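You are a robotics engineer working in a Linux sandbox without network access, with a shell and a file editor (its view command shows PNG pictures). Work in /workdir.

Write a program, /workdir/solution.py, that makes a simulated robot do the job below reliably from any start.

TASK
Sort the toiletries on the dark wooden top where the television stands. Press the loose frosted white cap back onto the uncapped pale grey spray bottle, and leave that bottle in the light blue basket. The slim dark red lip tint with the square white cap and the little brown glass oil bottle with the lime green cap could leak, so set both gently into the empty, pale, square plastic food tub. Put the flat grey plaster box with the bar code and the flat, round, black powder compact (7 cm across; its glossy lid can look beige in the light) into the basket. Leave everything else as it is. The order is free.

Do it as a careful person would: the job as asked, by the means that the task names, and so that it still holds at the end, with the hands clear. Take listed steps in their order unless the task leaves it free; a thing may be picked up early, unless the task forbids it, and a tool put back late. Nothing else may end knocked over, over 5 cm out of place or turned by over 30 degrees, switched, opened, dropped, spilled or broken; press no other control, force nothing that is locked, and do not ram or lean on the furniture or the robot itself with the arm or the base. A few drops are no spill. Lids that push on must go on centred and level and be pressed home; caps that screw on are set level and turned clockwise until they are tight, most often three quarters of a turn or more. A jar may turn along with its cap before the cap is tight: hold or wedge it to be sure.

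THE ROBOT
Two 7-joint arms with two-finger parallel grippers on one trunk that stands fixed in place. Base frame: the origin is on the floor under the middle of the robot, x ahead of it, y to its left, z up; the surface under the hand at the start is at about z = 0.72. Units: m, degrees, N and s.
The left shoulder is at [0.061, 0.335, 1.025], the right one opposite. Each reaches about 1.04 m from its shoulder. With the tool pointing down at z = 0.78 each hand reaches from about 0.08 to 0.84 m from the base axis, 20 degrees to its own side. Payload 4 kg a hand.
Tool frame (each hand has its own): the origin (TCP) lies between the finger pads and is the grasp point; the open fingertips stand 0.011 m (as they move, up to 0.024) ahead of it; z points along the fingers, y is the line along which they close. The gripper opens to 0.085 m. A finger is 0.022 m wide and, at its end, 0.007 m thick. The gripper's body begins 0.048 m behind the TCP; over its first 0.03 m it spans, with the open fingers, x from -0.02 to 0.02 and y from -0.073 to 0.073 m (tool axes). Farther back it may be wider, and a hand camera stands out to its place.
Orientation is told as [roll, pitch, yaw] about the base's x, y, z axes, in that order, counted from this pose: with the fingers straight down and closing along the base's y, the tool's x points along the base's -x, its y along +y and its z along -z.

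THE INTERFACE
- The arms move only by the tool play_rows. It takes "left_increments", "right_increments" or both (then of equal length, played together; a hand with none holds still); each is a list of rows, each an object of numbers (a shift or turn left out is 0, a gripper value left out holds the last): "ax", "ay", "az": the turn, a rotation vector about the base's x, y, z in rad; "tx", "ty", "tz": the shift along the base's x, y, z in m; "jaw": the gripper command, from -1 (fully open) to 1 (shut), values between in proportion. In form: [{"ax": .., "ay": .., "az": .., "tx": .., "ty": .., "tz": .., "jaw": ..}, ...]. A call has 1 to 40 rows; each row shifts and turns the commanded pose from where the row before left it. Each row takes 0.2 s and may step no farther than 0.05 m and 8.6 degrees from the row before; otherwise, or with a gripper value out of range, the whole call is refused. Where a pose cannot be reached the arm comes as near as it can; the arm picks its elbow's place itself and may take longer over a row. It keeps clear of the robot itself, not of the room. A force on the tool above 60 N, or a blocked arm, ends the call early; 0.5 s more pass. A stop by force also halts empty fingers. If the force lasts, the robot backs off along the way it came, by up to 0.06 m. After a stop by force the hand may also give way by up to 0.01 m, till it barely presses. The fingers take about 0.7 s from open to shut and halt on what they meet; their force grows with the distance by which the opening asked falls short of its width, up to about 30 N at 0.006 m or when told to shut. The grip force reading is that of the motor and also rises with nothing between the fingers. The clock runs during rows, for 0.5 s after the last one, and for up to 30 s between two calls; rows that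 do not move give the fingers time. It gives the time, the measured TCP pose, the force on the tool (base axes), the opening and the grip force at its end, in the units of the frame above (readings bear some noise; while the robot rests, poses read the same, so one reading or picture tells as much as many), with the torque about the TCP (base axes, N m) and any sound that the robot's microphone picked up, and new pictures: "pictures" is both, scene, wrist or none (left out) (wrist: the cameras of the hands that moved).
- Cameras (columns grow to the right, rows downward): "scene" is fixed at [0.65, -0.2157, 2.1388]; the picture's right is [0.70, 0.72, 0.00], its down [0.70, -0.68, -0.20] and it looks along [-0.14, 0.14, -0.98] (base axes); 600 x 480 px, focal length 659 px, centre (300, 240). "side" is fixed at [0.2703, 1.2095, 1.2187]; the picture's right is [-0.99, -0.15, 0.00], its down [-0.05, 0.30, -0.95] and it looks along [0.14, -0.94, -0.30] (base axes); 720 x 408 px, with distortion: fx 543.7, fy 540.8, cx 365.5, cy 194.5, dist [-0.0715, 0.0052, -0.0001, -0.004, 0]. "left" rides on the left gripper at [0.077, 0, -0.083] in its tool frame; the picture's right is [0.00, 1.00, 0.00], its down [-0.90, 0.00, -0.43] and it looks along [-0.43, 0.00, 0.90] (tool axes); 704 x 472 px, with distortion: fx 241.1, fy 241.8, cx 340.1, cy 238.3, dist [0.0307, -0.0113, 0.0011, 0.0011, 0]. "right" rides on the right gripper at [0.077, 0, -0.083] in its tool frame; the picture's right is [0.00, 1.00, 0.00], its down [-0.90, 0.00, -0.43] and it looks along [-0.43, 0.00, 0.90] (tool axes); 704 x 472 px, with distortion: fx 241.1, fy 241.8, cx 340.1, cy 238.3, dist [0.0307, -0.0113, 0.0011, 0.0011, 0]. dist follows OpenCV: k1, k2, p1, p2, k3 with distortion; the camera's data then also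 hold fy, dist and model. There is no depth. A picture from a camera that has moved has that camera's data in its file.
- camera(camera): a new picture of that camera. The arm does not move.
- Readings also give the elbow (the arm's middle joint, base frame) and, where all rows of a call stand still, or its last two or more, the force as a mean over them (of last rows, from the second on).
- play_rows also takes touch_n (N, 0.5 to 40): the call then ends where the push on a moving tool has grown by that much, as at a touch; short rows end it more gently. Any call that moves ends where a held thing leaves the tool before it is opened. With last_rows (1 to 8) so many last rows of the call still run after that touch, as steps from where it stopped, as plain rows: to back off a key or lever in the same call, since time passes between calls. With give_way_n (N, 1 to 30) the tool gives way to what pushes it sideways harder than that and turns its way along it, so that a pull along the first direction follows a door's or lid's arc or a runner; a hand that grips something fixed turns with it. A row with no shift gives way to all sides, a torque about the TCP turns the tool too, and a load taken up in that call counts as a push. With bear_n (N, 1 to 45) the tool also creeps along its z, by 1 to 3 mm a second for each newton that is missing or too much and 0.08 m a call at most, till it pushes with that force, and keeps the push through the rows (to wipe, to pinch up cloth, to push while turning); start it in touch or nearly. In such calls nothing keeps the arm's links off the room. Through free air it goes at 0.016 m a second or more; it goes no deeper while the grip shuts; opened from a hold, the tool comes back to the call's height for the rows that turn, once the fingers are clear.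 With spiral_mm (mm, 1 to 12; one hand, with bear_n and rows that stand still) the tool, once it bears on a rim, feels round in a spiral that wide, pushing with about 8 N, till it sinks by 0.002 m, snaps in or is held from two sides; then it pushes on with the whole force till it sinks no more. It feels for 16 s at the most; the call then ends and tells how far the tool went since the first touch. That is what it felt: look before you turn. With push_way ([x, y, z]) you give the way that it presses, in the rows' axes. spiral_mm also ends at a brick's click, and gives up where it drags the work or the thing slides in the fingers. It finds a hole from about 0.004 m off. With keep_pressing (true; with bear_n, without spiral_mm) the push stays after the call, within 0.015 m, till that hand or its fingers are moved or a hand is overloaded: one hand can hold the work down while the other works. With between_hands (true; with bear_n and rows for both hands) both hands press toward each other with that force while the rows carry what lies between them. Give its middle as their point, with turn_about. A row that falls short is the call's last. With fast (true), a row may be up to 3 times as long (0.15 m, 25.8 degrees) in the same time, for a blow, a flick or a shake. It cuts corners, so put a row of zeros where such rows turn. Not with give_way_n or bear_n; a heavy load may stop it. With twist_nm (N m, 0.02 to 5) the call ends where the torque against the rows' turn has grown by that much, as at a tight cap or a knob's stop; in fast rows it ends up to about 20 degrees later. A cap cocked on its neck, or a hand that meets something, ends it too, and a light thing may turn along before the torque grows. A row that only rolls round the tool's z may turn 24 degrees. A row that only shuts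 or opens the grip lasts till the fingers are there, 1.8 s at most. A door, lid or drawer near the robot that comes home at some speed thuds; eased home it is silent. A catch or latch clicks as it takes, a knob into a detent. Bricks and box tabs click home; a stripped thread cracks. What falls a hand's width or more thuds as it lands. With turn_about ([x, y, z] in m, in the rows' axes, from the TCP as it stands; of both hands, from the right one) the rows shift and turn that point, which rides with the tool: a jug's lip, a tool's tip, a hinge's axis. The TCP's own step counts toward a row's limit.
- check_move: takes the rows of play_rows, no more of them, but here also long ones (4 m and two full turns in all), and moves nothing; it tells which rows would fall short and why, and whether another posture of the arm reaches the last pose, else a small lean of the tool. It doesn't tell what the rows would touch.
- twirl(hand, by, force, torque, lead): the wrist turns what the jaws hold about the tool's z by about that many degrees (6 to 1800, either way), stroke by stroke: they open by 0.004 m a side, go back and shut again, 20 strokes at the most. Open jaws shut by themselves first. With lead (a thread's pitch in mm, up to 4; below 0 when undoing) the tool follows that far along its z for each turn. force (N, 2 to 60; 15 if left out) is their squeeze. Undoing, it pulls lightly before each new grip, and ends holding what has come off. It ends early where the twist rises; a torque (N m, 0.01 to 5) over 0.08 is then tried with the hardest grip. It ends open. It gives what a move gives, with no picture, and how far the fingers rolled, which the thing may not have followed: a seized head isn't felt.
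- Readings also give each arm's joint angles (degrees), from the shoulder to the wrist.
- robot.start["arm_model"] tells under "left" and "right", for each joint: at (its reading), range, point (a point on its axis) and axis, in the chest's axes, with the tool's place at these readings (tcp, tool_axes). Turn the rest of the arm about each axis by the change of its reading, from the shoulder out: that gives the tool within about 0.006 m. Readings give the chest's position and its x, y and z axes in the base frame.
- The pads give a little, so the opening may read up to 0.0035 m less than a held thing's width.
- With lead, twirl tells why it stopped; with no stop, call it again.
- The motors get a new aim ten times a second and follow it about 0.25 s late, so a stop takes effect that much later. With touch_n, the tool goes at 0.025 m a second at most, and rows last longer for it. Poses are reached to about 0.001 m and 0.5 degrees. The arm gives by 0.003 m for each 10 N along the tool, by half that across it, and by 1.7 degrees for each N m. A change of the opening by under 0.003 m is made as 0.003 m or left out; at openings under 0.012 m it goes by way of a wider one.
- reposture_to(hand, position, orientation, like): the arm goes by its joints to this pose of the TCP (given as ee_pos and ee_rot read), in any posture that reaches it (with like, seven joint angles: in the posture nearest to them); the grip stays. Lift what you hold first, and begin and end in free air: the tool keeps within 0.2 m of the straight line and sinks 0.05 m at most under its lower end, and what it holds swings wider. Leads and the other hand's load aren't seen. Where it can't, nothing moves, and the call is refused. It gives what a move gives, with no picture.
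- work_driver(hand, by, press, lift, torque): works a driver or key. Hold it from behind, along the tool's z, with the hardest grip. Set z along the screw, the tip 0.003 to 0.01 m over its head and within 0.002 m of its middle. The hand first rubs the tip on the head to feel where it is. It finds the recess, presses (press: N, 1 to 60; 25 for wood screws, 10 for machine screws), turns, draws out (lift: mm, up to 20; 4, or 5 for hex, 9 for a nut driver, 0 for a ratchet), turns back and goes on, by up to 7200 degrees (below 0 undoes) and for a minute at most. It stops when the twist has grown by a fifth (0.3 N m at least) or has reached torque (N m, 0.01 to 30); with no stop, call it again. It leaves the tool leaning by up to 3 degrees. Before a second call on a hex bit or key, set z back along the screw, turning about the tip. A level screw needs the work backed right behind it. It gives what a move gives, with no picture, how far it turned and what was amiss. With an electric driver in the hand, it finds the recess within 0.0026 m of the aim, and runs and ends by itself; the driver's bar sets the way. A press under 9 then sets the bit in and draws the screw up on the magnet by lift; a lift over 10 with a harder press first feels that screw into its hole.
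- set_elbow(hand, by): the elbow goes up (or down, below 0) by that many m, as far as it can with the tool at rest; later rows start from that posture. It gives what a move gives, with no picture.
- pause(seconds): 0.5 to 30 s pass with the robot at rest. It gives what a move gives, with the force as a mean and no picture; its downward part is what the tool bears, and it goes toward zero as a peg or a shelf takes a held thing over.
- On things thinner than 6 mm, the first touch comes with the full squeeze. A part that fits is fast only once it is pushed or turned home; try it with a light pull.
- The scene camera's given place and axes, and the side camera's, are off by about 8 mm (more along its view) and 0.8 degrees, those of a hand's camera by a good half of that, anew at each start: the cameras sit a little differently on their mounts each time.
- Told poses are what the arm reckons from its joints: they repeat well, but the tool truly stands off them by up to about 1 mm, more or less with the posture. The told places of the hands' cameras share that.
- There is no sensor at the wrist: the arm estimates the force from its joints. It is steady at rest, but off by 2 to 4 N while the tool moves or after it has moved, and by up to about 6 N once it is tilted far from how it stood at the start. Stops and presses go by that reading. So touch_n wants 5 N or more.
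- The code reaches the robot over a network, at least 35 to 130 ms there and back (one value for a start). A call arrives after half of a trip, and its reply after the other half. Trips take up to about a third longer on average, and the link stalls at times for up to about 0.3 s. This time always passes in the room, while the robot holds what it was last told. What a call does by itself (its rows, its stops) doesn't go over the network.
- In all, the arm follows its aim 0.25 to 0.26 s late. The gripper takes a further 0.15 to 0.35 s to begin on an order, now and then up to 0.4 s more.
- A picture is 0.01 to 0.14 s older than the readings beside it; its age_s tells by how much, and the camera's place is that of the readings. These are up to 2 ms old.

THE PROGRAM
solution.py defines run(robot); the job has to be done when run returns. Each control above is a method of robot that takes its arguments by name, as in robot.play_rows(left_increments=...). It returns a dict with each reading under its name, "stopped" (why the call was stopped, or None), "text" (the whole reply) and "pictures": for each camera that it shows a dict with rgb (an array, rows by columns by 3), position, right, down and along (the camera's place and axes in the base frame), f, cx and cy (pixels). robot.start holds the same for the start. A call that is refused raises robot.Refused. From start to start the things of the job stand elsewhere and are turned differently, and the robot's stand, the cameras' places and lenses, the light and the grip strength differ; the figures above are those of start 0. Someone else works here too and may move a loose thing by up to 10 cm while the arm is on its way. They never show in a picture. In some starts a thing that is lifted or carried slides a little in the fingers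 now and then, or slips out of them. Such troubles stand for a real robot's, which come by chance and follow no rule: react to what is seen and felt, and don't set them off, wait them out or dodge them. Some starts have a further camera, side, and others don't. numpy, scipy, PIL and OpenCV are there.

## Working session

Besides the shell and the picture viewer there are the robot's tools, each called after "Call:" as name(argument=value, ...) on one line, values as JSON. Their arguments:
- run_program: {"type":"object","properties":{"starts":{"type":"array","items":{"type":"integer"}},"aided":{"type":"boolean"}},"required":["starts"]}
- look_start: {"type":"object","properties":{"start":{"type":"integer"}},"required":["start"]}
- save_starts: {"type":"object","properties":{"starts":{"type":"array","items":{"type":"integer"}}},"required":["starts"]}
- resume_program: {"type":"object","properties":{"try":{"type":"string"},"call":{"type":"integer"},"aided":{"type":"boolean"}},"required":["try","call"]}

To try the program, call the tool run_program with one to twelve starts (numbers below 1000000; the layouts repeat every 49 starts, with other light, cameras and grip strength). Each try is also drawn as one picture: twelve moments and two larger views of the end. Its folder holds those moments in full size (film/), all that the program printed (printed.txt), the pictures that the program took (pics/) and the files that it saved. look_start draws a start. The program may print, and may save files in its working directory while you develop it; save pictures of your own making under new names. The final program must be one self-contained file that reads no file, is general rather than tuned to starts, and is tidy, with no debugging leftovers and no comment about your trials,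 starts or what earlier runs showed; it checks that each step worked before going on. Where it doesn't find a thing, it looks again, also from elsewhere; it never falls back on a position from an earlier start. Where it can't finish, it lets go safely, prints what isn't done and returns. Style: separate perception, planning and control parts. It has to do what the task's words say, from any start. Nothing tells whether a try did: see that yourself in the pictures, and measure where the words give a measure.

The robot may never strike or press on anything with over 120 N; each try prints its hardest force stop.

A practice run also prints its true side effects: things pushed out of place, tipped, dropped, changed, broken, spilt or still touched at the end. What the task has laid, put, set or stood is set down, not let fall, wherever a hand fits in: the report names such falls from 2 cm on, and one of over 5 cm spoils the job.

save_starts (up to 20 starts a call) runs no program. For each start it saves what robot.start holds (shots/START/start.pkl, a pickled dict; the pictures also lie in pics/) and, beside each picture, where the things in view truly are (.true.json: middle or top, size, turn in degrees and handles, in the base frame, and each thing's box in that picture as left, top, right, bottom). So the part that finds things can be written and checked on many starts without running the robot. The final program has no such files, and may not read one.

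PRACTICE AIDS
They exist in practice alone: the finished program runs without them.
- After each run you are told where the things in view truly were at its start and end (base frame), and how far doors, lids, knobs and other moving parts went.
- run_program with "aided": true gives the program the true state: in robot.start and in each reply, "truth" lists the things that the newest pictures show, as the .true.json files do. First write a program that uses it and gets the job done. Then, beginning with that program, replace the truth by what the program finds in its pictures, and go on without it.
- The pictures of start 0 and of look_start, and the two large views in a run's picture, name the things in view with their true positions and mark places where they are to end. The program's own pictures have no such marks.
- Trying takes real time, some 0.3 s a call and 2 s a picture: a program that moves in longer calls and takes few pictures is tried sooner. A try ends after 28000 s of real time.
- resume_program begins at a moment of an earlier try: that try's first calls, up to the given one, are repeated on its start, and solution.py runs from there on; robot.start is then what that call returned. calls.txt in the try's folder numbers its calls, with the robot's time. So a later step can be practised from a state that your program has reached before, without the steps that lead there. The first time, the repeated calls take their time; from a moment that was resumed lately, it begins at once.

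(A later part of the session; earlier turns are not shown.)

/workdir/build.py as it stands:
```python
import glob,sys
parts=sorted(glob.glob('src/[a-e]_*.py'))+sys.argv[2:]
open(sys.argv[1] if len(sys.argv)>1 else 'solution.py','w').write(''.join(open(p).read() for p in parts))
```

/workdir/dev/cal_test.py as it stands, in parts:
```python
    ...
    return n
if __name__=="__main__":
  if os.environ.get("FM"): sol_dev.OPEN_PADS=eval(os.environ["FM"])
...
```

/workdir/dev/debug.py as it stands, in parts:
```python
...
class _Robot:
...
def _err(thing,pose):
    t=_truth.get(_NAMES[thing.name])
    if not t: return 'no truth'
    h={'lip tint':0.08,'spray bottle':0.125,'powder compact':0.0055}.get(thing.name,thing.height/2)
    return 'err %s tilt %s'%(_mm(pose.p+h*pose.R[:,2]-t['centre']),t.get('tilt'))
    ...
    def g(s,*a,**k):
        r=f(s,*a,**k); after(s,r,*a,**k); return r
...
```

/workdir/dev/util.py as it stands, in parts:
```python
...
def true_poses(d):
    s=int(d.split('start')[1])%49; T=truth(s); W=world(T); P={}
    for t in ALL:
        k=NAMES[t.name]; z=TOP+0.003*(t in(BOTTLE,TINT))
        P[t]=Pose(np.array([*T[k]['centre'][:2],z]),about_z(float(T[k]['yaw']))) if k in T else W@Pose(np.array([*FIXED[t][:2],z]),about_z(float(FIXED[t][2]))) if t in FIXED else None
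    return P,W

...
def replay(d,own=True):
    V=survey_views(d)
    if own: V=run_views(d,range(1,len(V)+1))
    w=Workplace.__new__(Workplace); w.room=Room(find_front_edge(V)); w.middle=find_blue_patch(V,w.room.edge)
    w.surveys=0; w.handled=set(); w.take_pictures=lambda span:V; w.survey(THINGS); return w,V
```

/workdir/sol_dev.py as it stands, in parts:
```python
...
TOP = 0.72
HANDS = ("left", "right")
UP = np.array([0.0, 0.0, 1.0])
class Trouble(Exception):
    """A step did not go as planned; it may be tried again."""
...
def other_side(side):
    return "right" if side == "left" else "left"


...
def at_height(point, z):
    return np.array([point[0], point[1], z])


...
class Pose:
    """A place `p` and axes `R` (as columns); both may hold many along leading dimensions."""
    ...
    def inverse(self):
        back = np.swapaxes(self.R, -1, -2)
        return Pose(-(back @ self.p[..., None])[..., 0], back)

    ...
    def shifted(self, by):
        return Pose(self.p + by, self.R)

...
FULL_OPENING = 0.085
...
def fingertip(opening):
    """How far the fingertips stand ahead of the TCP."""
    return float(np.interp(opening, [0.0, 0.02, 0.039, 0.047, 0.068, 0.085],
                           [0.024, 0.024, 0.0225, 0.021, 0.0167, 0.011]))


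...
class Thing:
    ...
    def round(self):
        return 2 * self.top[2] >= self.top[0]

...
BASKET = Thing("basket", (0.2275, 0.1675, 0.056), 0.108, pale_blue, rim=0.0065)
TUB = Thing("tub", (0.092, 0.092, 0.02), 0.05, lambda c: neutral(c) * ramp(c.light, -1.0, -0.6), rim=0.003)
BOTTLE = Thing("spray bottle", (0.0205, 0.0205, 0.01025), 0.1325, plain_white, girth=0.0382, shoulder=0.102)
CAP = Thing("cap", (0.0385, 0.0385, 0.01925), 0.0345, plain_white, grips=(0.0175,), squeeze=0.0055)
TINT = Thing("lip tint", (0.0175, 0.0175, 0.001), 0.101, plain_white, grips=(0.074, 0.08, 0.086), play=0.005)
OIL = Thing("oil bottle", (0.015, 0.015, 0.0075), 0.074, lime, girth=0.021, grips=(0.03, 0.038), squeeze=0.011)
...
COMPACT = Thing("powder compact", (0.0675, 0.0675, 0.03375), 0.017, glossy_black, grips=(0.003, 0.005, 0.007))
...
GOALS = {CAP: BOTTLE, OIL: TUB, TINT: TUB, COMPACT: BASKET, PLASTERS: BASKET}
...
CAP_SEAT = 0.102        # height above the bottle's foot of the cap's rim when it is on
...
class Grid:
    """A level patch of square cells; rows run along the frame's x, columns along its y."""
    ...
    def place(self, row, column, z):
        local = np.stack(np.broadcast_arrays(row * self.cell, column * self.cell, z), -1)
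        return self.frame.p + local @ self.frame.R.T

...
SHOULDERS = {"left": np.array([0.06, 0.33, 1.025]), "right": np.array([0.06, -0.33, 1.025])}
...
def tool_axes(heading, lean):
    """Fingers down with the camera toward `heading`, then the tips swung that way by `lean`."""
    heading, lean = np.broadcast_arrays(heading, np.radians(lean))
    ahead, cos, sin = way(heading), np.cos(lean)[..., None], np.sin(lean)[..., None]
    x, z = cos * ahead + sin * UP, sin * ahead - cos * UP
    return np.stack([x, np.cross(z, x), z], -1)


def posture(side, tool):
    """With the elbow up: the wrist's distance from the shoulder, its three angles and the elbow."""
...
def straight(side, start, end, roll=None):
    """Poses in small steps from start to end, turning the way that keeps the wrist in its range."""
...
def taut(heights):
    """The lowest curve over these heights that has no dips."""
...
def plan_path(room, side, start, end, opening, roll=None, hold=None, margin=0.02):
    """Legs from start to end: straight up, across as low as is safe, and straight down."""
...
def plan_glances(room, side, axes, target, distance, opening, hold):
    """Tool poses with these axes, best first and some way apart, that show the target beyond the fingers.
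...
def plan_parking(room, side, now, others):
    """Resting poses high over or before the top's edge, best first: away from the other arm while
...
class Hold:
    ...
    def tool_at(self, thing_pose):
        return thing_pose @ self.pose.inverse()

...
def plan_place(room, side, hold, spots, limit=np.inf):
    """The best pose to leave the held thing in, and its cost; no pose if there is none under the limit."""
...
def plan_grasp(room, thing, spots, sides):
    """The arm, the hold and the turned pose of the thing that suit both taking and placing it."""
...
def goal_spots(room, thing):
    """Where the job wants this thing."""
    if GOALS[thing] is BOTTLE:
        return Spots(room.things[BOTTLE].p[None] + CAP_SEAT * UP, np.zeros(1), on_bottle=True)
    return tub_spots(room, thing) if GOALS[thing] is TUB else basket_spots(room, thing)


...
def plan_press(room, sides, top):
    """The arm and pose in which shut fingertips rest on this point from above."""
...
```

```bash
cd /workdir && cat src/b_perception.py
```

```text
# ======================================================================================
# Perception: pictures
# ======================================================================================

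@dataclass(frozen=True)
class Grid:
    """A level patch of square cells; rows run along the frame's x, columns along its y."""
    frame: Pose
    shape: tuple
    cell: float

    @staticmethod
    def around(point, radius, cell):
        n = 2 * round(radius / cell) + 1
        corner = at_height(point[:2] - (n // 2) * cell, 0.0)
        return Grid(Pose(corner, np.eye(3)), (n, n), cell)

    def place(self, row, column, z):
        local = np.stack(np.broadcast_arrays(row * self.cell, column * self.cell, z), -1)
        return self.frame.p + local @ self.frame.R.T

    def places(self, z):
        return self.place(*np.indices(self.shape), z)

    def index(self, points):
        return ((points - self.frame.p) @ self.frame.R)[..., :2] / self.cell


def tone(values):
    """Pixel values on a logarithmic scale, on which a change of the light is only an offset."""
    return np.log(values + 20)


class View:
    """An undistorted picture, the pose of its camera, and which pixels show the room.

    A hand's camera is placed by the pose of its tool, so that the two agree with each other.
    """

    def __init__(self, camera, picture, tool=None, opening=None):
        self.camera, self.tool, self.opening = camera, tool, opening
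        raw = np.ascontiguousarray(picture["rgb"], np.uint8)
        self.size = raw.shape[1::-1]
        self.K = np.array([[picture["f"], 0, picture["cx"]],
                           [0, picture.get("fy", picture["f"]), picture["cy"]], [0, 0, 1.0]])
        maps = cv2.initUndistortRectifyMap(self.K, np.array(picture.get("dist", [0] * 5), float),
                                           None, self.K, self.size, cv2.CV_32FC1)
        self.rgb = cv2.remap(raw, *maps, cv2.INTER_CUBIC)
        covered = cv2.remap(np.ones(raw.shape[:2], np.uint8), *maps, cv2.INTER_NEAREST)
        self.covered = cv2.erode(covered, np.ones((5, 5)), borderValue=0)
        self.smooth = cv2.GaussianBlur(self.rgb.astype(np.float32), (0, 0), 0.7)
        tones = tone(self.smooth[::4, ::4])
        self.white = float(np.percentile(tones.mean(2), 90))
        self.white_rgb = np.percentile(tones, 90, axis=(0, 1))
        axes = np.column_stack([picture[k] for k in ("right", "down", "along")])
        self.told = Pose(np.array(picture["position"], float), Rotation.from_matrix(axes).as_matrix())
        if tool is not None:
            self.told = tool @ CAMERA_MOUNT
        self.remount(None)

    def remount(self, error):
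        """Take the camera to sit off its told pose by `error` (None where that is not known)."""
        self.pose = self.told if error is None else self.told @ error
        self.mask = self.covered.copy()
        if self.tool is not None:
            for half, corners in hand_links(self.opening):
                link = np.array([(x, *c) for x in (-half, half) for c in corners])
                self.hide(self.tool.apply(link), 18 if error is None else 4)

    def hide(self, points, margin):
        """Mask the outline of these points, widened by so many pixels."""
        hull = cv2.convexHull(np.clip(self.project(points), -5000, 5000).astype(np.int32))
        cv2.fillConvexPoly(self.mask, hull, 0)
        cv2.polylines(self.mask, [hull], True, 0, 2 * margin)

    def project(self, points):
        q = (points - self.pose.p) @ self.pose.R @ self.K.T
        return np.where(q[..., 2:] > 1e-3, q[..., :2] / np.maximum(q[..., 2:], 1e-3), -1e4)

    def sample(self, image, points, mode=cv2.INTER_LINEAR):
        pixels = self.project(points).astype(np.float32).reshape(-1, points.shape[-2], 2)
        return cv2.remap(image, pixels, None, mode).reshape(points.shape[:-1] + image.shape[2:])

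    def shows(self, points):
        return self.sample(self.mask, points, cv2.INTER_NEAREST) > 0

    def pixel_size(self, points):
        return ((points - self.pose.p) @ self.pose.R[:, 2]) / self.K[0, 0]

    def flatten(self, grid, z):
        """The picture's tones as seen on the level plane at height z, and which cells it shows."""
        origin = grid.place(0, 0, z)
        steps = [grid.place(0, 1, z) - origin, grid.place(1, 0, z) - origin, origin - self.pose.p]
        H = self.K @ self.pose.R.T @ np.column_stack(steps)
        size, inverse = grid.shape[::-1], cv2.WARP_INVERSE_MAP
        image = cv2.warpPerspective(tone(self.smooth), H, size, flags=inverse | cv2.INTER_LINEAR)
        shown = cv2.warpPerspective(self.mask, H, size, flags=inverse | cv2.INTER_NEAREST)
        rows, columns = np.ogrid[:grid.shape[0], :grid.shape[1]]
        ahead = H[2, 0] * columns + H[2, 1] * rows + H[2, 2] > 0.02
        return image, (cv2.erode(shown, np.ones((3, 3))) > 0) & ahead


def gradients(image):
    """Change per cell along the rows' and the columns' index."""
    return (cv2.Sobel(image, cv2.CV_32F, 0, 1, scale=1 / 8), cv2.Sobel(image, cv2.CV_32F, 1, 0, scale=1 / 8))


def find_front_edge(views):
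    """A frame on the straight edge where the bright floor gives way to the dark top.

    Its x points from the edge into the top, its y along the edge. The pictures agree better on its
    direction than on its place: from before the top, the dark cabinet under it shows as well.
    """
    grid = Grid.around(np.array([0.45, 0.0]), 0.9, 0.005)
    places = grid.places(TOP)
    angles, bin_width, bins = np.arange(-80.0, 80.0, 0.5), 0.01, 100
    votes = np.zeros((len(views), len(angles), bins))
    for view, own in zip(views, votes):
        image, shown = view.flatten(grid, TOP)
        bright = ramp(image[..., 0] - view.white_rgb[0], -0.7, -0.35).astype(np.float32)
        darker = -np.stack(gradients(cv2.GaussianBlur(bright, (0, 0), 1.0)), -1)
        strength = np.linalg.norm(darker, axis=-1)
        wide = cv2.blur(bright, (17, 17))
        ok = shown & (strength > 0.08) & (wide > 0.25) & (wide < 0.75)
        spots, toward, weight = places[ok], azimuth(darker[ok]), strength[ok]
        for row, angle in enumerate(angles):
            near = np.abs(toward - angle) < 6
            own[row] = np.histogram(spots[near] @ way(angle), bins, (0, bins * bin_width), weights=weight[near])[0]
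    votes = ndimage.gaussian_filter(votes, (0, 1.5, 0.8))
    votes[..., :10] = 0
    direction = angles[votes.max(2).sum(0).argmax()]
    votes = votes.sum(0) * (np.abs(angles - direction) < 6)[:, None]
    row, column = np.unravel_index(votes.argmax(), votes.shape)
    return Pose(way(angles[row]) * (column + 0.5) * bin_width, about_z(angles[row]))


def find_blue_patch(views, edge):
    """How far along the edge the largest light blue patch lies."""
    grid = Grid(edge.shifted(-edge.R[:, 1]), (20, 200), 0.01)
    evidence = np.zeros(grid.shape[1])
    for view in views:
        image, shown = view.flatten(grid, TOP + 0.07)
        red, green, blue = np.moveaxis(image, -1, 0)
        bright = ramp(blue - view.white_rgb[2], -1.0, -0.5)
        evidence += (shown * bright * ramp(blue - red, 0.1, 0.3) * ramp(green - red, 0.05, 0.15)).sum(0)
    return ndimage.gaussian_filter1d(evidence, 8).argmax() * grid.cell - 1.0


# ======================================================================================
# Perception: how a hand's camera really sits
# ======================================================================================

def landmarks(view):
    """Rays (camera frame) and descriptors of the picture's distinct spots."""
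    grey = (255 * (cv2.cvtColor(view.rgb, cv2.COLOR_RGB2GRAY) / 255.0) ** 0.7).astype(np.uint8)
    spots, codes = cv2.SIFT_create(1500, contrastThreshold=0.015).detectAndCompute(grey, view.mask)
    if len(spots) < 2:
        return np.zeros((0, 3)), np.zeros((0, 128), np.float32)
    pixels = np.array([(s.pt[0] - 0.25, s.pt[1] - 0.25, 1.0) for s in spots])
    return unit(pixels @ np.linalg.inv(view.K).T), np.sqrt(codes / codes.sum(1, keepdims=True))


def match(codes_a, codes_b):
    """Indices of the descriptors that clearly belong together."""
    likeness = codes_a @ codes_b.T
    rows, best = np.arange(len(likeness)), likeness.argmax(1)
    second = np.partition(likeness, -2, axis=1)[:, -2]
    ok = (1 - likeness[rows, best] < 0.56 * (1 - second)) & (likeness.argmax(0)[best] == rows)
    return rows[ok], best[ok]


def fingertip_edges():
    """Points on the silhouette of the fully open pads (tool frame), the edges' ways and normals."""
    half, gap, tip = OPEN_PADS
    rows = []
    for s in (-1, 1):
        rows += [((half, s * (gap + y), tip), (0, 1, 0), (0, 0, 1)) for y in np.linspace(0.002, 0.005, 8)]
        rows += [((x, s * gap, tip), (1, 0, 0), (0, -s, 0)) for x in np.linspace(-0.005, 0.008, 10)]
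        rows += [((-half, s * gap, tip - z), (0, 0, 1), (0, -s, 0)) for z in np.linspace(0.004, 0.018, 10)]
    return np.moveaxis(np.array(rows), 1, 0)


def fingertip_rays(views):
    """Rays (camera frame) to the points of fingertip_edges, from pictures with open fingers."""
    tips, ways, normals = fingertip_edges()
    backlit = copy(views[0])
    backlit.smooth = np.percentile([view.smooth for view in views], 85, axis=0).astype(np.float32)
    backlit.pose, grey = CAMERA_MOUNT, tone(backlit.smooth.mean(2))
    across, along = np.arange(-0.018, 0.0181, 0.001), np.arange(-0.024, 0.0241, 0.002)
    shifts = np.array(list(product(across, across, along))) @ CAMERA_MOUNT.R.T

    def contrast(part):
        beside, within = (backlit.sample(grey, tips + 0.0008 * s * normals - part[:, None]) for s in (1, -1))
        return np.clip(beside - within, -0.3, 0.3).mean(1)

    contrasts = np.concatenate([contrast(part) for part in np.array_split(shifts, 8)])
    backlit.pose = CAMERA_MOUNT.shifted(shifts[contrasts.argmax()])
    _, shift, _ = trace_edges(backlit, tips, normals, ways, 0.001)
    return unit(backlit.pose.inverse().apply(tips + shift[:, None] * normals))


def find_mount_error(views):
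    """How the camera sits off its told pose, from pictures with open fingers; None if unsure.

    The rays to each spot of the room have to meet, and the fingertips have to show where they are.
    """
    marks = [landmarks(view) for view in views]
    pairs = []
    for a, b in combinations(range(len(views)), 2):
        apart = np.linalg.norm(views[a].told.p - views[b].told.p)
        if 0.03 < apart < 0.25 and len(marks[a][0]) and len(marks[b][0]):
            i, j = match(marks[a][1], marks[b][1])
            pairs.append((views[a].told, views[b].told, marks[a][0][i], marks[b][0][j]))
    if len(views) < 4 or sum(len(pair[2]) for pair in pairs) < 200:
        return None
    focal, tip_rays = views[0].K[0, 0], fingertip_rays(views)
    tips, tip_ways, _ = fingertip_edges()

    def error_of(x):
        return Pose(x[:3], Rotation.from_rotvec(x[3:]).as_matrix())

    def room_misses(x):
        error, pixels = error_of(x), []
        for told_a, told_b, rays_a, rays_b in pairs:
            a, b = told_a @ error, told_b @ error
            rays_a, rays_b = rays_a @ a.R.T, rays_b @ b.R.T
            plane_a, plane_b = np.cross(a.p - b.p, rays_a), np.cross(a.p - b.p, rays_b)
            pixels.append(focal * np.sum(plane_a * rays_b, 1) / np.sqrt(np.sum(plane_a ** 2 + plane_b ** 2, 1)))
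        return np.concatenate(pixels)

    def tip_misses(x):
        camera = CAMERA_MOUNT @ error_of(x)
        return focal * np.sum(unit(np.cross(tips - camera.p, tip_ways)) * (tip_rays @ camera.R.T), 1)

    x = least_squares(lambda x: np.r_[tip_misses(x), 1000 * x[3:]], np.zeros(6), x_scale=1e-3).x
    plausible = np.abs(room_misses(x)) < 12
    for spread in (2.0, 1.0, 0.4):
        x = least_squares(lambda x: np.r_[room_misses(x)[plausible], np.tile(tip_misses(x), 10)], x,
                          loss="cauchy", f_scale=spread, x_scale=1e-3).x
    agree = max(np.median(np.abs(room_misses(x))), np.median(np.abs(tip_misses(x)))) < 1.0
    return error_of(x) if agree else None


# ======================================================================================
# Perception: things
# ======================================================================================

@dataclass(frozen=True)
class Sighting:
    pose: Pose
    support: float      # the share of its visible outline that the pictures bear out
    likeness: float     # how well its colours fit

    @property
    def score(self):
        return self.support * self.likeness


def edge_field(views, grid, z):
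    """Edge directions (as doubled angles) on a plane, averaged: only what lies in it adds up."""
    field_sum, weights = np.zeros(grid.shape, np.complex64), np.zeros(grid.shape, np.float32)
    places = grid.places(z).astype(np.float32)
    for view in views:
        image, shown = view.flatten(grid, z)
        if shown.any():
            gx, gy = gradients(image)
            xx, yy, xy = (cv2.transform(a, np.full((1, 3), 1 / 3)) for a in (gx * gx, gy * gy, gx * gy))
            offset = places - view.pose.p.astype(np.float32)
            weight = shown / np.einsum("ijk,ijk->ij", offset, offset) ** 2
            field_sum += (xx - yy + 2j * xy) * (weight / (xx + yy + 0.04 ** 2))
            weights += weight
    return field_sum / np.maximum(weights, 1e-6)


def outline_peaks(thing, field, grid, z, count, within):
    """The poses at which the thing's outline best follows the edges of a field."""
    points, normals = thing.edges(grid.cell)
    on_top = points[:, 2] == thing.height
    points, normals = points[on_top], normals[on_top]
    radius = np.hypot(*thing.top[:2]) / 2
    half = int(radius / grid.cell) + 3
    turns = 1 if thing.round else int(np.ceil(np.radians(thing.symmetry) * radius / (1.5 * grid.cell)))
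    yaws = np.arange(turns) * thing.symmetry / turns
    parts = [cv2.GaussianBlur(part, (0, 0), 0.6) for part in (field.real.copy(), field.imag.copy())]
    best, best_yaw = np.zeros(grid.shape, np.float32), np.zeros(grid.shape)
    for yaw in yaws:
        cells = np.round((points @ about_z(yaw).T)[:, :2] / grid.cell).astype(int) + half
        kernel = np.zeros((2 * half + 1,) * 2, complex)
        np.add.at(kernel, tuple(cells.T), np.exp(2j * np.radians(azimuth(normals) + yaw)) / len(points))
        response = sum(cv2.filter2D(part, -1, k.astype(np.float32), borderType=cv2.BORDER_CONSTANT)
                       for part, k in zip(parts, (kernel.real, kernel.imag)))
        best_yaw[response > best] = yaw
        best = np.maximum(best, response)
    rows, columns = np.nonzero((best == cv2.dilate(best, np.ones((7, 7)))) & (best > 0.12) & within)
    order = np.argsort(-best[rows, columns])[:count]
    return [(best[r, c], Pose(grid.place(r, c, z - thing.height), grid.frame.R @ about_z(best_yaw[r, c])))
            for r, c in zip(rows[order], columns[order])]


def colours_at(thing, pose, views):
    """The colours of the thing's top if it stood at this pose; None if no picture shows it."""
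    short = thing.top[1]
    insets = [thing.rim / 2] if thing.rim else np.array([0.14, 0.24, 0.34, 0.44]) * short
    inside = pose.apply(np.vstack([thing.ring(float(inset), short / 12)[0] for inset in insets]))
    beside = pose.apply(thing.ring(-0.004, short / 12)[0])
    rows = []
    for view in sorted(views, key=lambda v: np.linalg.norm(v.pose.p - pose.p))[:8]:
        shown, shown_beside = view.shows(inside), view.shows(beside)
        if shown.mean() > 0.3 and shown_beside.mean() > 0.2:
            colours = tone(view.sample(view.smooth, inside)[shown])
            red, green, blue = np.median(colours, 0)
            dark, light, bright = np.percentile(colours.mean(1), [10, 50, 90])
            around = np.median(tone(view.sample(view.smooth, beside)[shown_beside]).mean(1))
            hues = colours[:, [0, 2]] - colours[:, [1]] - (red - green, blue - green)
            rows.append((red - green, blue - green, light - view.white, light - around, bright - dark,
                         np.percentile(np.abs(hues).sum(1), 85)))
    return Colours(*np.median(rows, 0)) if rows else None


def trace_edges(view, points, normals, ways, reach):
    """For points of an outline: whether the view shows them, how far along the normal an edge
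    lies, and how sharp that edge is (little where it runs across the outline's way)."""
    size = view.pixel_size(points)
    offsets = np.linspace(-1, 1, 21) * (reach + 1.5 * size)[:, None]
    lines = points[:, None] + offsets[..., None] * normals[:, None]
    colours = view.sample(view.smooth, lines)
    gap = offsets[:, 1] - offsets[:, 0]
    slope = np.linalg.norm(colours[:, 2:] - colours[:, :-2], axis=-1) * (size / (2 * gap))[:, None]
    inner = slope[:, 1:-1]
    peaks = inner * (inner >= slope[:, :-2]) * (inner > slope[:, 2:])
    at = (peaks * np.exp(-0.5 * (offsets[:, 2:-2] / reach) ** 2)).argmax(1)
    rows = np.arange(len(at))
    before, peak, after = slope[rows, at], slope[rows, at + 1], slope[rows, at + 2]
    between = np.clip(0.5 * (after - before) / np.maximum(2 * peak - before - after, 1e-6), -1, 1)
    aside = view.sample(view.smooth, lines[rows, at + 2, None] + (ways * size[:, None])[:, None] * [[-1], [1]])
    crossing = np.linalg.norm(aside[:, 1] - aside[:, 0], axis=-1) / 2
    level = np.linalg.norm(colours[rows, at + 2], axis=-1) + 35
    shown = view.shows(lines[:, ::10]).all(1)
    return shown, offsets[rows, at + 2] + gap * between, (peaks[rows, at] - 2.5 * crossing) / level


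def fit_outline(thing, pose, views, free="xy", reach=0.003):
    """Move the pose till the thing's outline lies on the pictures' edges; also gives the support.

    `free` names what may change besides the turn about its axis: x, y, z and t for the tilt.
    """
    local, local_normals = thing.edges(min(thing.top[1] / 14, 0.004))
    views = sorted(views, key=lambda v: np.linalg.norm(v.pose.p - pose.p))[:8]
    stiffness = np.array([1e-6 if c in free else 1e6 for c in "xyztt"] + [1e6 if thing.round else 1e-9, 0.05])
    support = 0.0
    for window in (reach, reach / 2, 0.001, 0.001):
        points, normals, axis = pose.apply(local), local_normals @ pose.R.T, pose.R[:, 2]
        centre = pose.p + thing.height * axis
        rows, shifts, weights, sizes, votes = [], [], [], [], []
        for view in views:
            shown, shift, step = trace_edges(view, points, normals, np.cross(axis, normals), window)
            rays = unit(points - view.pose.p)
            lever = normals - axis * (np.sum(rays * normals, 1) / (rays @ axis))[:, None]
            jacobian = np.column_stack([lever @ pose.R, np.cross(points - centre, lever) @ pose.R, np.ones(len(rays))])
            rows.append(jacobian[shown])
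            shifts.append(shift[shown])
            weights.append(ramp(step, 0.005, 0.025)[shown])
            sizes.append(view.pixel_size(points)[shown])
            votes.append(np.full(shown.sum(), shown.mean()))
        rows, shifts, weights, sizes, votes = map(np.concatenate, (rows, shifts, weights, sizes, votes))
        if len(rows) < 0.3 * len(local):
            return pose, 0.0
        x, tolerance = np.zeros(7), 0.0003 + 0.5 * sizes
        for widen in (4, 2, 1, 1):
            agree = 1 / (1 + ((shifts - rows @ x) / (widen * tolerance)) ** 2)
            weight = weights * agree * (0.001 / tolerance) ** 2
            weight /= max(weight.sum(), 1e-9)
            x = np.linalg.solve(rows.T * weight @ rows + np.diag(stiffness), rows.T * weight @ shifts)
        near = np.abs(shifts - rows @ np.r_[x[:6], np.clip(x[6], -0.0008, 0.0008)]) < 1.3 * tolerance
        support = float(np.average(weights * near, weights=votes / sizes ** 2))
        axes = pose.R @ Rotation.from_rotvec(x[3:6]).as_matrix()
        pose = Pose(centre + pose.R @ x[:3] - thing.height * axes[:, 2], axes)
    return pose, support


def views_of(point, views):
    """The views by the camera that came nearest to the point: one camera agrees best with itself."""
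    nearest = sorted(views, key=lambda view: np.linalg.norm(view.pose.p - point))[:5]
    camera = max(HANDS, key=lambda side: sum(view.camera == side for view in nearest))
    return [view for view in views if view.camera == camera]


def examine(thing, pose, views, free="xy", reach=0.003):
    """What the pictures say of a thing that is thought to stand at about this pose."""
    pose, support = fit_outline(thing, pose, views, free, reach)
    colours = colours_at(thing, pose, views)
    return Sighting(pose, support, float(thing.looks(colours)) if colours else 0.0)


def sighting_on_top(thing, views, grid, within):
    """Where on a grid the pictures best show this thing, on the top or a container's floor; None if nowhere."""
    foot = TOP + FLOOR / 2
    z = foot + thing.height
    rated = []
    for strength, pose in outline_peaks(thing, edge_field(views, grid, z), grid, z, 12, within):
        colours = colours_at(thing, pose, views)
        if colours:
            rated.append((strength * thing.looks(colours), pose))
    found = [examine(thing, pose, views_of(pose.p, views), "xyz")
             for merit, pose in sorted(rated, key=lambda r: -r[0])[:3] if merit > 0.02]
    return max((s for s in found if abs(s.pose.p[2] - foot) < 0.006), key=lambda s: s.score, default=None)


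def best_sighting(thing, guesses, views, free):
    """The best of the fits that start from these poses."""
    pose, _ = max((fit_outline(thing, guess, views, free, 0.004) for guess in guesses), key=lambda fit: fit[1])
    return examine(thing, pose, views, free)


def sighting_in_fingers(thing, pose, view):
    """Where a held thing shows that may have slid up or down from this pose."""
    return best_sighting(thing, [pose.shifted(z * UP) for z in np.arange(-0.028, 0.0201, 0.004)], [view], "z")


def sighting_in_basket(thing, basket, views):
    """Where a flat thing shows that lies, maybe aslant, on what is in the basket; None if nowhere."""
    grid, views = Grid.around(basket.p, BASKET.top[0] / 2, 0.0015), views_of(basket.p, views)
    within = outside(BASKET, (grid.places(TOP) - basket.p) @ basket.R) < -0.02
    peaks = [peak for z in TOP + np.arange(0.065, 0.125, 0.01)
             for peak in outline_peaks(thing, edge_field(views, grid, z), grid, z, 3, within)]
    tilts = Rotation.from_rotvec(np.radians(24) * np.vstack([np.zeros(3), way(np.arange(0.0, 360, 45))])).as_matrix()
    guesses = [Pose(pose.p + thing.height * (UP - tilt[:, 2]), tilt @ pose.R)
               for _, pose in sorted(peaks, key=lambda peak: -peak[0])[:8] for tilt in tilts]
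    return best_sighting(thing, guesses, views, "xyzt") if guesses else None


# ======================================================================================
# Perception: heights
# ======================================================================================

def disparities(left, right, span, band=130, overlap=20):
    """The disparity of each pixel of the left picture, worked out band by band to save memory."""
    matcher = cv2.StereoSGBM_create(0, span, 5, P1=600, P2=2400, disp12MaxDiff=1, preFilterCap=31,
                                    uniquenessRatio=12, speckleWindowSize=40, speckleRange=1,
                                    mode=cv2.STEREO_SGBM_MODE_HH)
    bands = []
    for first in range(0, len(left), band):
        rows = slice(max(first - overlap, 0), first + band + overlap)
        bands.append(matcher.compute(left[rows], right[rows])[first - rows.start:][:band])
    return np.vstack(bands) / 16


def stereo_points(a, b):
    """Points of the room from two pictures taken side by side from above."""
    focal, width, height = a.K[0, 0], 680, 520
    base = np.linalg.norm(b.pose.p - a.pose.p)
    right = (b.pose.p - a.pose.p) / base
    along = unit(right * right[2] - UP)
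    axes = np.column_stack([right, np.cross(along, right), along])
    above = (a.pose.p[2] + b.pose.p[2]) / 2 - TOP
    least = int(0.85 * focal * base / (above + 0.1))
    span = 16 * int(np.clip((focal * base / max(above - 0.16, 0.04) - least) // 16 + 1, 3, 10))
    images, masks, centres = [], [], [width / 2 + 80 - least / 2, width / 2 + 80 + least / 2]
    for view, centre in zip((a, b), centres):
        K = np.array([[focal, 0, centre], [0, focal, height / 2], [0, 0, 1]])
        H = K @ axes.T @ view.pose.R @ np.linalg.inv(view.K)
        images.append(cv2.warpPerspective((255 * (view.smooth / 255) ** 0.6).astype(np.uint8), H, (width, height)))
        masks.append(cv2.warpPerspective(view.mask, H, (width, height), flags=cv2.INTER_NEAREST) > 0)
    disparity = disparities(*images, span)
    texture = cv2.blur(np.abs(gradients(cv2.cvtColor(images[0], cv2.COLOR_RGB2GRAY))[1]), (3, 3))
    rows, columns = np.nonzero((disparity > 0) & masks[0] & (texture > 1.5))
    disparity = disparity[rows, columns]
    partners = np.maximum(np.round(columns - disparity).astype(int), 0)
    differs = np.abs(images[0][rows, columns].astype(int) - images[1][rows, partners]).max(1)
    rays = np.column_stack([(columns - centres[0]) / focal, (rows - height / 2) / focal, np.ones(len(rows))])
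    points = a.pose.p + rays @ axes.T * (focal * base / (disparity + least))[:, None]
    return points[masks[1][rows, partners] & (differs < 45)]


def find_relief(views, grid):
    """For each cell, the greatest height that several pairs of pictures agree on (else the top's)."""
    shape, lowest = (*grid.shape, 64), TOP - 4 * grid.cell
    votes, hit = np.zeros(shape, np.uint8), np.zeros(shape, bool)
    for a, b in combinations(views, 2):
        apart = b.pose.p - a.pose.p
        if a.camera == b.camera and 0.03 < np.linalg.norm(apart) < 0.16 and abs(unit(apart)[2]) < 0.55:
            points = stereo_points(a, b)
            cells = np.round(np.column_stack([grid.index(points), (points[:, 2] - lowest) / grid.cell])).astype(int)
            seen = np.zeros(shape, bool)
            seen[tuple(cells[((cells >= 0) & (cells < shape)).all(1)].T)] = True
            hit |= seen
            votes += ndimage.maximum_filter(seen, (2, 2, 3))
    solid = hit & (votes >= 3)
    parts, _ = ndimage.label(ndimage.maximum_filter(solid, 2))
    solid &= np.bincount(parts[solid], minlength=parts.max() + 1)[parts] >= 20
    return np.maximum(lowest + grid.cell * (solid * np.arange(shape[2])).max(2), TOP)


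def count_shades(views, grid, z, least=-np.inf, most=np.inf):
    """For each cell at height z: how many views show it so bright, in parts of the wood's brightness,
    and how many show it at all."""
    fitting, seen = np.zeros(grid.shape), np.zeros(grid.shape)
    front = slice(round(0.06 / grid.cell), round(0.21 / grid.cell))
    for view in views:
        on_top, shown = view.flatten(grid, TOP)
        if shown[front].any():
            wood = np.exp(np.percentile(on_top.max(2)[front][shown[front]], 30)) - 20
            image, shown = view.flatten(grid, z)
            brightness = np.exp(image.max(2)) - 20
            fitting += shown & (brightness > least * wood) & (brightness < most * wood)
            seen += shown
    return fitting, seen


def find_bare_wood(views, grid):
    """The cells that are neither beyond the top nor covered by something flat and pale."""
    pale, seen = count_shades(views, grid, TOP, least=1.6)
    return pale < 0.6 * seen


def find_wall(views, grid):
    """For each column of the grid, the first row that is taken by the television; None if unseen.

    The television is the space above the top that looks black from everywhere. Beside it, the
    hands may go a little deeper.
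    """
    black, seen = count_shades(views, grid, TOP + 0.08, most=0.6)
    depth = round(0.045 / grid.cell)
    is_black = (black > 0.8 * seen).astype(np.uint8)
    thick = cv2.morphologyEx(is_black, cv2.MORPH_OPEN, np.ones((depth | 1, 5)), borderValue=0)
    parts, count = ndimage.label(thick)
    if not count:
        return None
    screen = parts == np.bincount(parts[parts > 0]).argmax()
    face = int(np.median(screen.argmax(0)[screen.any(0)]))
    behind = slice(face + depth // 2, face + 2 * depth)
    taken = black[behind].sum(0) >= 0.6 * seen[behind].sum(0)
    taken = ndimage.minimum_filter1d(ndimage.maximum_filter1d(taken, 2 * depth + 1), 2 * depth + 1)
    runs, _ = ndimage.label(taken)
    beside = ~np.isin(runs, runs[screen.any(0) & taken])
    return face + beside * round(0.06 / grid.cell) - round(0.006 / grid.cell)
```

```bash
cd /workdir && python build.py sol_dev.py && cat > tmp.py <<'EOF'
from dev.util import *
d='runs/032_start1011'
w,V=replay(d); room=w.room
room.things[OIL]=Pose(np.array([0.923,0.319,0.723]),np.eye(3))
room.things[CAP]=room.things[BOTTLE].shifted(CAP_SEAT*UP)
side,hold,pose,goal=plan_grasp(room,TINT,goal_spots(room,TINT),HANDS)
t=hold.tool_at(pose); g=hold.tool_at(goal)
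print(side,t.p,t.yaw,np.degrees(np.arcsin(t.R[2,0])),'goal',g.p,g.yaw)
print('reach',posture(side,t)[0],posture(side,t.shifted(0.1*UP))[0],posture(side,g)[0],posture(side,g.shifted(0.1*UP))[0])
room.things[TINT]=pose
target=room.things[TUB].p+TUB.height*UP
for end in islice(plan_glances(room,side,g.R,target,0.13+TUB.top[0]/2,hold.width,hold),8):
    print('end',end.p.round(3),posture(side,end)[0].round(3))
    line=straight(side,t,end); line=Pose(np.vstack([t.p,line.p]),np.concatenate([t.R[None],line.R]))
    clearance=partial(room.clearance,opening=hold.width,hold=hold)
    arch=np.sin(np.linspace(0,np.pi,len(line.p)))[:,None]**0.7
    for bulge in (0.0,0.03,0.06,0.1,0.15):
        base=line.shifted(-bulge*np.nan_to_num(arch)*room.edge.R[:,0])
        low,high=np.zeros(len(base.p)),np.maximum(TOP+0.33-base.p[:,2],0)
        most=clearance(base.shifted(high[:,None]*UP))
        wanted=np.minimum(0.02,most-0.001); high[clearance(base)>=wanted]=0
        for _ in range(6):
            half=(low+high)/2; clear=clearance(base.shifted(half[:,None]*UP))>=wanted
            low,high=np.where(clear,low,half),np.where(clear,half,high)
        across=base.shifted((taut(ndimage.maximum_filter1d(high,3)+base.p[:,2])-base.p[:,2])[:,None]*UP)
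        reach=posture(side,across)[0]
        print('  ',bulge,'most',most.min().round(3),most[0].round(3),most[-1].round(3),'reach',reach.min().round(3),reach.max().round(3),reach.argmax(),len(reach),'z',across.p[:,2].max().round(3))
EOF
python tmp.py
```

```text
left [0.7064231  0.08866259 0.82492509] 69.94341581017858 24.000000000000004 goal [0.87715122 0.31485694 0.82492509] 0.0
reach 0.7071416658837468 0.7256602632327089 0.6963563808254 0.71515431285466
end [0.827 0.233 0.852] 0.658
   0.0 most 0.081 0.081 0.155 reach 0.659 0.733 0 37 z 0.954
   0.03 most 0.081 0.081 0.155 reach 0.649 0.733 0 37 z 0.954
   0.06 most 0.081 0.081 0.155 reach 0.628 0.733 0 37 z 0.954
   0.1 most 0.081 0.081 0.155 reach 0.595 0.733 0 37 z 0.953
   0.15 most 0.081 0.081 0.155 reach 0.555 0.733 0 37 z 0.953
end [0.818 0.215 0.891] 0.66
   0.0 most 0.081 0.081 0.144 reach 0.66 0.732 0 37 z 0.955
   0.03 most 0.081 0.081 0.144 reach 0.651 0.733 0 37 z 0.955
   0.06 most 0.081 0.081 0.144 reach 0.63 0.733 0 37 z 0.955
   0.1 most 0.081 0.081 0.144 reach 0.599 0.733 0 37 z 0.955
   0.15 most 0.081 0.081 0.144 reach 0.559 0.733 0 37 z 0.955
end [0.783 0.195 0.869] 0.625
   0.0 most 0.081 0.081 0.129 reach 0.625 0.732 0 37 z 0.955
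   0.03 most 0.081 0.081 0.129 reach 0.622 0.733 0 37 z 0.955
   0.06 most 0.081 0.081 0.129 reach 0.607 0.733 0 37 z 0.955
   0.1 most 0.081 0.081 0.129 reach 0.578 0.733 0 37 z 0.954
   0.15 most 0.081 0.081 0.129 reach 0.539 0.733 0 37 z 0.954
end [0.785 0.2   0.925] 0.64
   0.0 most 0.081 0.081 0.132 reach 0.64 0.732 0 37 z 0.956
   0.03 most 0.081 0.081 0.132 reach 0.636 0.732 0 37 z 0.956
   0.06 most 0.081 0.081 0.132 reach 0.619 0.732 0 37 z 0.956
   0.1 most 0.081 0.081 0.132 reach 0.589 0.732 0 37 z 0.956
   0.15 most 0.081 0.081 0.132 reach 0.55 0.732 0 37 z 0.956
end [0.813 0.167 0.915] 0.671
   0.0 most 0.081 0.081 0.108 reach 0.671 0.732 0 37 z 0.956
   0.03 most 0.081 0.081 0.108 reach 0.663 0.732 0 37 z 0.956
   0.06 most 0.081 0.081 0.108 reach 0.641 0.732 0 37 z 0.955
   0.1 most 0.081 0.081 0.108 reach 0.608 0.732 0 37 z 0.955
   0.15 most 0.081 0.081 0.108 reach 0.567 0.732 0 37 z 0.955
end [0.834 0.232 0.948] 0.687
   0.0 most 0.081 0.081 0.152 reach 0.687 0.732 0 37 z 0.956
   0.03 most 0.081 0.081 0.152 reach 0.67 0.732 0 37 z 0.956
   0.06 most 0.081 0.081 0.152 reach 0.647 0.732 0 37 z 0.956
   0.1 most 0.081 0.081 0.152 reach 0.615 0.732 0 37 z 0.956
   0.15 most 0.081 0.081 0.152 reach 0.575 0.732 0 37 z 0.956
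end [0.748 0.178 0.898] 0.603
   0.0 most 0.081 0.081 0.112 reach 0.603 0.732 0 37 z 0.956
   0.03 most 0.081 0.081 0.112 reach 0.601 0.732 0 37 z 0.956
   0.06 most 0.081 0.081 0.112 reach 0.59 0.732 0 37 z 0.955
   0.1 most 0.081 0.081 0.112 reach 0.565 0.732 0 37 z 0.955
   0.15 most 0.081 0.081 0.112 reach 0.527 0.732 0 37 z 0.955
end [0.838 0.28  0.913] 0.676
   0.0 most 0.081 0.081 0.188 reach 0.676 0.732 0 37 z 0.955
   0.03 most 0.081 0.081 0.188 reach 0.659 0.732 0 37 z 0.955
   0.06 most 0.081 0.081 0.188 reach 0.636 0.732 0 37 z 0.955
   0.1 most 0.081 0.081 0.188 reach 0.605 0.732 0 37 z 0.955
   0.15 most 0.081 0.081 0.188 reach 0.566 0.732 0 37 z 0.955
```

```bash
cd /workdir && ls dev runs | tr '\n' ' '; cat lib_truth.py | head -30; cat dev/ed.py; nproc; free -m | head -2
```

```text
dev: base0.py base1.py bias.py cal_test.py calib_try.py cam.py collect.py debug.py det_test.py ed.py edge_test.py exp_cap.py exp_drop.py exp_move.py exp_probe.py mont.py pic.py plan_test.py relief_show.py shoes.py stereo_try.py summ.py t1.py tmp.py util.py  runs: 004_start0 005_start0 006_start0 007_start0 008_start0 009_start0 010_start0 011_start0 011_start11 011_start20 012_start0 013_start1 013_start12 013_start14 013_start35 013_start4 013_start41 014_start0 015_start1 015_start12 015_start14 015_start35 015_start4 015_start41 016_start1 016_start14 016_start4 016_start41 017_start11 017_start20 017_start21 017_start22 017_start32 017_start36 017_start42 017_start46 018_start20 019_start20 020_start11 020_start21 020_start22 020_start32 020_start36 020_start46 021_start52 021_start57 021_start61 021_start65 021_start68 021_start75 021_start86 021_start93 022_start52 023_start52 024_start100 024_start101 024_start102 024_start103 024_start104 024_start105 024_start106 024_start52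 025_start0 025_start100 025_start102 025_start105 025_start11 026_start107 026_start108 026_start110 026_start114 026_start133 027_start0 027_start100 027_start102 027_start110 028_start0 028_start100 028_start102 028_start104 028_start110 028_start133 029_start100 029_start104 029_start133 030_start147 030_start148 030_start158 030_start159 030_start163 030_start166 030_start169 030_start174 030_start182 030_start184 030_start191 030_start193 031_start1003 031_start1004 031_start1005 031_start1008 031_start1009 031_start1010 031_start1011 031_start1013 031_start993 031_start995 031_start997 031_start998 032_start1009 032_start1010 032_start1011 032_start163 032_start184 032_start997 import json,glob,pickle,os
def truth(s):
    T={}
    for f in sorted(glob.glob(f'shots/{s}/pics/*.true.json')):
        for t in json.load(open(f))['things']:
            k=t['name']
            if k=='baby shoe':
                k='shoe%.3f'%t['centre'][1]
            T[k]=t
    return T
def start(s): return pickle.load(open(f'shots/{s}/start.pkl','rb'))
def sub(f,a,b,n=1):
    s=open(f).read(); assert s.count(a)>=1,(f,a); open(f,'w').write(s.replace(a,b) if n==0 else s.replace(a,b,n))
def between(f,a,b,new):
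    s=open(f).read(); i=s.index(a); j=s.index(b,i) if b else len(s); open(f,'w').write(s[:i]+new+s[j:])
A,B,C,D,J=['src/'+n+'.py' for n in ('a_common','b_perception','c_planning','d_control','e_job')]
2
               total        used        free      shared  buff/cache   available
Mem:            3984         342        3499          13         380        3642
```

```bash
cd /workdir && cat > dev/chain.py <<'EOF'
"""The chain of plans for every stand, with one measured room carried over."""
from dev.util import *
import sol_dev as S
def moved_room(base,Wb,s):
    P,W=true_poses('x_start%d'%s); T=W@Wb.inverse(); r=copy(base)
    r.edge=T@base.edge; r.grid=Grid(T@base.grid.frame,base.grid.shape,base.grid.cell)
    r.things={t:T@p for t,p in base.things.items()}
    for t in (TUB,COMPACT):
        if P[t] is None: return None
        r.things[t]=P[t]
    return r
def glance(room,side,start,thing,distance,axes,opening,hold):
    target=room.things[thing].p+thing.height*UP
    for k,tool in enumerate(islice(plan_glances(room,side,axes,target,distance,opening,hold),8)):
        with suppress(OutOfReach):
            legs=plan_path(room,side,start,tool,opening,None,hold); return tool,posture(side,legs[1])[0].max()
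    raise Trouble('no glance at '+thing.name)
def step(room,thing):
    side,hold,pose,goal=plan_grasp(room,thing,goal_spots(room,thing),HANDS)
    room.things[thing]=pose; tool=hold.tool_at(pose)
    over=pose.p[2]+thing.height-tool.p[2]+fingertip(hold.wide)+0.012
    home=Pose(SHOULDERS[side]+[0.3,0,0],tool_axes(0.0,0.0))
    home=plan_parking(room,side,home,[Pose(SHOULDERS[other_side(side)]+[0.3,0,0],home.R)])[0]
    plan_path(room,side,home,tool.shifted((over+0.04)*UP),FULL_OPENING)
    G=GOALS[thing]; place,_=plan_place(room,side,hold,goal_spots(room,thing))
    g,r1=glance(room,side,tool,G,0.13+G.top[0]/2,hold.tool_at(place).R,hold.width,hold)
    above=0.042 if thing is CAP else max(TOP+G.height-place.p[2],0.0)+0.025
    legs=plan_path(room,side,g,hold.tool_at(place).shifted(above*UP),hold.width,None,hold)
    r2=posture(side,legs[1])[0].max()
    room.things[thing]=place; t=hold.tool_at(place); t=Pose(at_height(t.p,place.p[2]+thing.height+0.04),t.R)
    r3=posture(side,t)[0]
    if thing is CAP: plan_press(room,HANDS,place.p+CAP.height*UP)
    else: glance(room,side,t,thing if G is BASKET else G,0.22,t.R,hold.loose,None)
    return '%s%d/%.3f'%(side[0],round(np.degrees(np.arcsin(tool.R[2,0]))),max(r1,r2,r3))
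def chain(room,order):
    out=[]
    for thing in order:
        keep=room.things[thing]
        try: out.append(step(room,thing))
        except Trouble as t: out.append('!!%s: %s'%(thing.name,t)); room.things[thing]=keep
    return out
if __name__=='__main__':
    d=sys.argv[1]; w,V=replay(d); Wb=true_poses(d)[1]; del V
    order=[globals()[n] for n in sys.argv[2].split(',')]
    for s in (map(int,sys.argv[3:]) if sys.argv[3:] else range(49)):
        room=moved_room(w.room,Wb,s)
        if room is None: print(s,'no truth'); continue
        t0=time.time(); print(s,*chain(room,order),'%.0fs'%(time.time()-t0),flush=True)
EOF
time python -m dev.chain runs/032_start1011 CAP,OIL,TINT,COMPACT,PLASTERS
```

```text
0 r0/0.489 l16/0.537 l0/0.568 r8/0.547 r-20/0.564 3s
1 r0/0.489 l-10/0.544 l0/0.569 l8/0.594 r-20/0.564 3s
2 l0/0.666 l31/0.673 l31/0.705 l24/0.705 r-20/0.653 2s
3 l0/0.668 l31/0.704 l31/0.690 l24/0.664 r-20/0.702 3s
4 l0/0.669 l31/0.664 l24/0.692 l8/0.638 r-20/0.605 3s
5 l0/0.666 l31/0.672 l8/0.686 l24/0.708 r-20/0.653 2s
6 l0/0.666 l31/0.668 l24/0.694 l8/0.673 r-20/0.653 2s
7 l0/0.669 l31/0.659 l24/0.668 l8/0.632 r-20/0.605 2s
8 l0/0.666 l31/0.672 l16/0.689 l24/0.703 r-20/0.653 2s
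9 l0/0.621 l-20/0.679 l8/0.697 l8/0.603 r-20/0.606 2s
10 l0/0.619 l31/0.682 l31/0.680 l16/0.685 r-20/0.654 2s
11 l0/0.482 l16/0.681 l16/0.702 l8/0.535 l-20/0.532 3s
12 l0/0.483 l16/0.672 l16/0.691 l8/0.520 l-20/0.509 3s
13 l0/0.619 l31/0.682 l31/0.679 l8/0.629 r-20/0.654 2s
14 l0/0.669 l31/0.664 l24/0.668 l31/0.707 r-20/0.627 2s
15 l8/0.641 l38/0.697 l31/0.707 l16/0.641 r-20/0.701 3s
16 l0/0.621 l31/0.657 l24/0.677 l8/0.601 r-20/0.606 2s
17 l0/0.666 l31/0.712 l38/0.713 l16/0.661 r-20/0.653 2s
18 l0/0.666 l31/0.688 l31/0.706 l8/0.680 r-20/0.653 2s
19 l0/0.669 l31/0.709 l38/0.711 l16/0.643 r-20/0.605 2s
20 r0/0.657 l38/0.715 l24/0.730 l31/0.687 r-20/0.703 3s
21 l0/0.669 l38/0.702 l38/0.723 l8/0.661 r-20/0.605 2s
22 l0/0.621 l-20/0.678 l8/0.703 l24/0.710 r-20/0.606 2s
23 l0/0.669 l31/0.699 l38/0.710 l8/0.644 r-20/0.605 3s
24 l0/0.619 l31/0.657 l16/0.701 l0/0.636 r-20/0.654 3s
25 l0/0.666 l31/0.711 l31/0.723 l16/0.670 r-20/0.653 2s
26 l0/0.619 l31/0.691 l24/0.700 l16/0.659 r-20/0.654 2s
27 l0/0.482 l-20/0.706 l16/0.700 l8/0.546 l-20/0.532 2s
28 r0/0.613 l38/0.700 l31/0.725 l24/0.664 r-20/0.655 2s
29 l0/0.668 l38/0.687 l31/0.686 l8/0.695 r-20/0.681 2s
30 l0/0.669 l31/0.689 l38/0.701 l8/0.654 r-20/0.605 2s
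31 r0/0.657 l38/0.715 l24/0.730 l24/0.660 r-20/0.703 3s
32 l0/0.669 l38/0.720 l45/0.709 l16/0.645 r-20/0.605 2s
33 l0/0.666 l31/0.685 l31/0.713 l16/0.680 r-20/0.653 2s
34 r0/0.657 l38/0.716 !!lip tint: no way to take and place the lip tint l24/0.655 r-20/0.704 3s
35 r0/0.671 l16/0.693 l8/0.682 l24/0.661 r8/0.605 3s
36 l0/0.668 l38/0.720 l38/0.718 l16/0.685 r-20/0.702 3s
37 l0/0.668 l38/0.679 l24/0.685 l8/0.711 r-20/0.681 2s
38 r0/0.613 l38/0.712 l31/0.725 l16/0.674 r-20/0.655 2s
39 l0/0.666 l31/0.712 l38/0.713 l24/0.681 r-20/0.653 2s
40 l8/0.641 l38/0.679 l24/0.686 l16/0.677 r-20/0.680 2s
41 l0/0.666 l38/0.715 l38/0.699 l16/0.638 r-20/0.653 2s
42 l0/0.669 l31/0.666 l24/0.683 l31/0.695 r-20/0.627 2s
43 l0/0.669 l31/0.715 l38/0.718 l8/0.632 r-20/0.605 2s
44 l0/0.666 l38/0.711 l38/0.718 l8/0.661 r-20/0.653 2s
45 r0/0.569 l31/0.686 l31/0.725 l24/0.640 r-20/0.609 2s
46 r0/0.579 l16/0.597 l0/0.637 r8/0.660 r-10/0.615 3s
47 r0/0.569 l38/0.703 l31/0.725 l16/0.639 r-20/0.609 2s
48 r0/0.613 l38/0.685 l24/0.710 l24/0.664 r-20/0.655 3s
real	2m18.765s
user	2m19.141s
sys	0m0.316s
```

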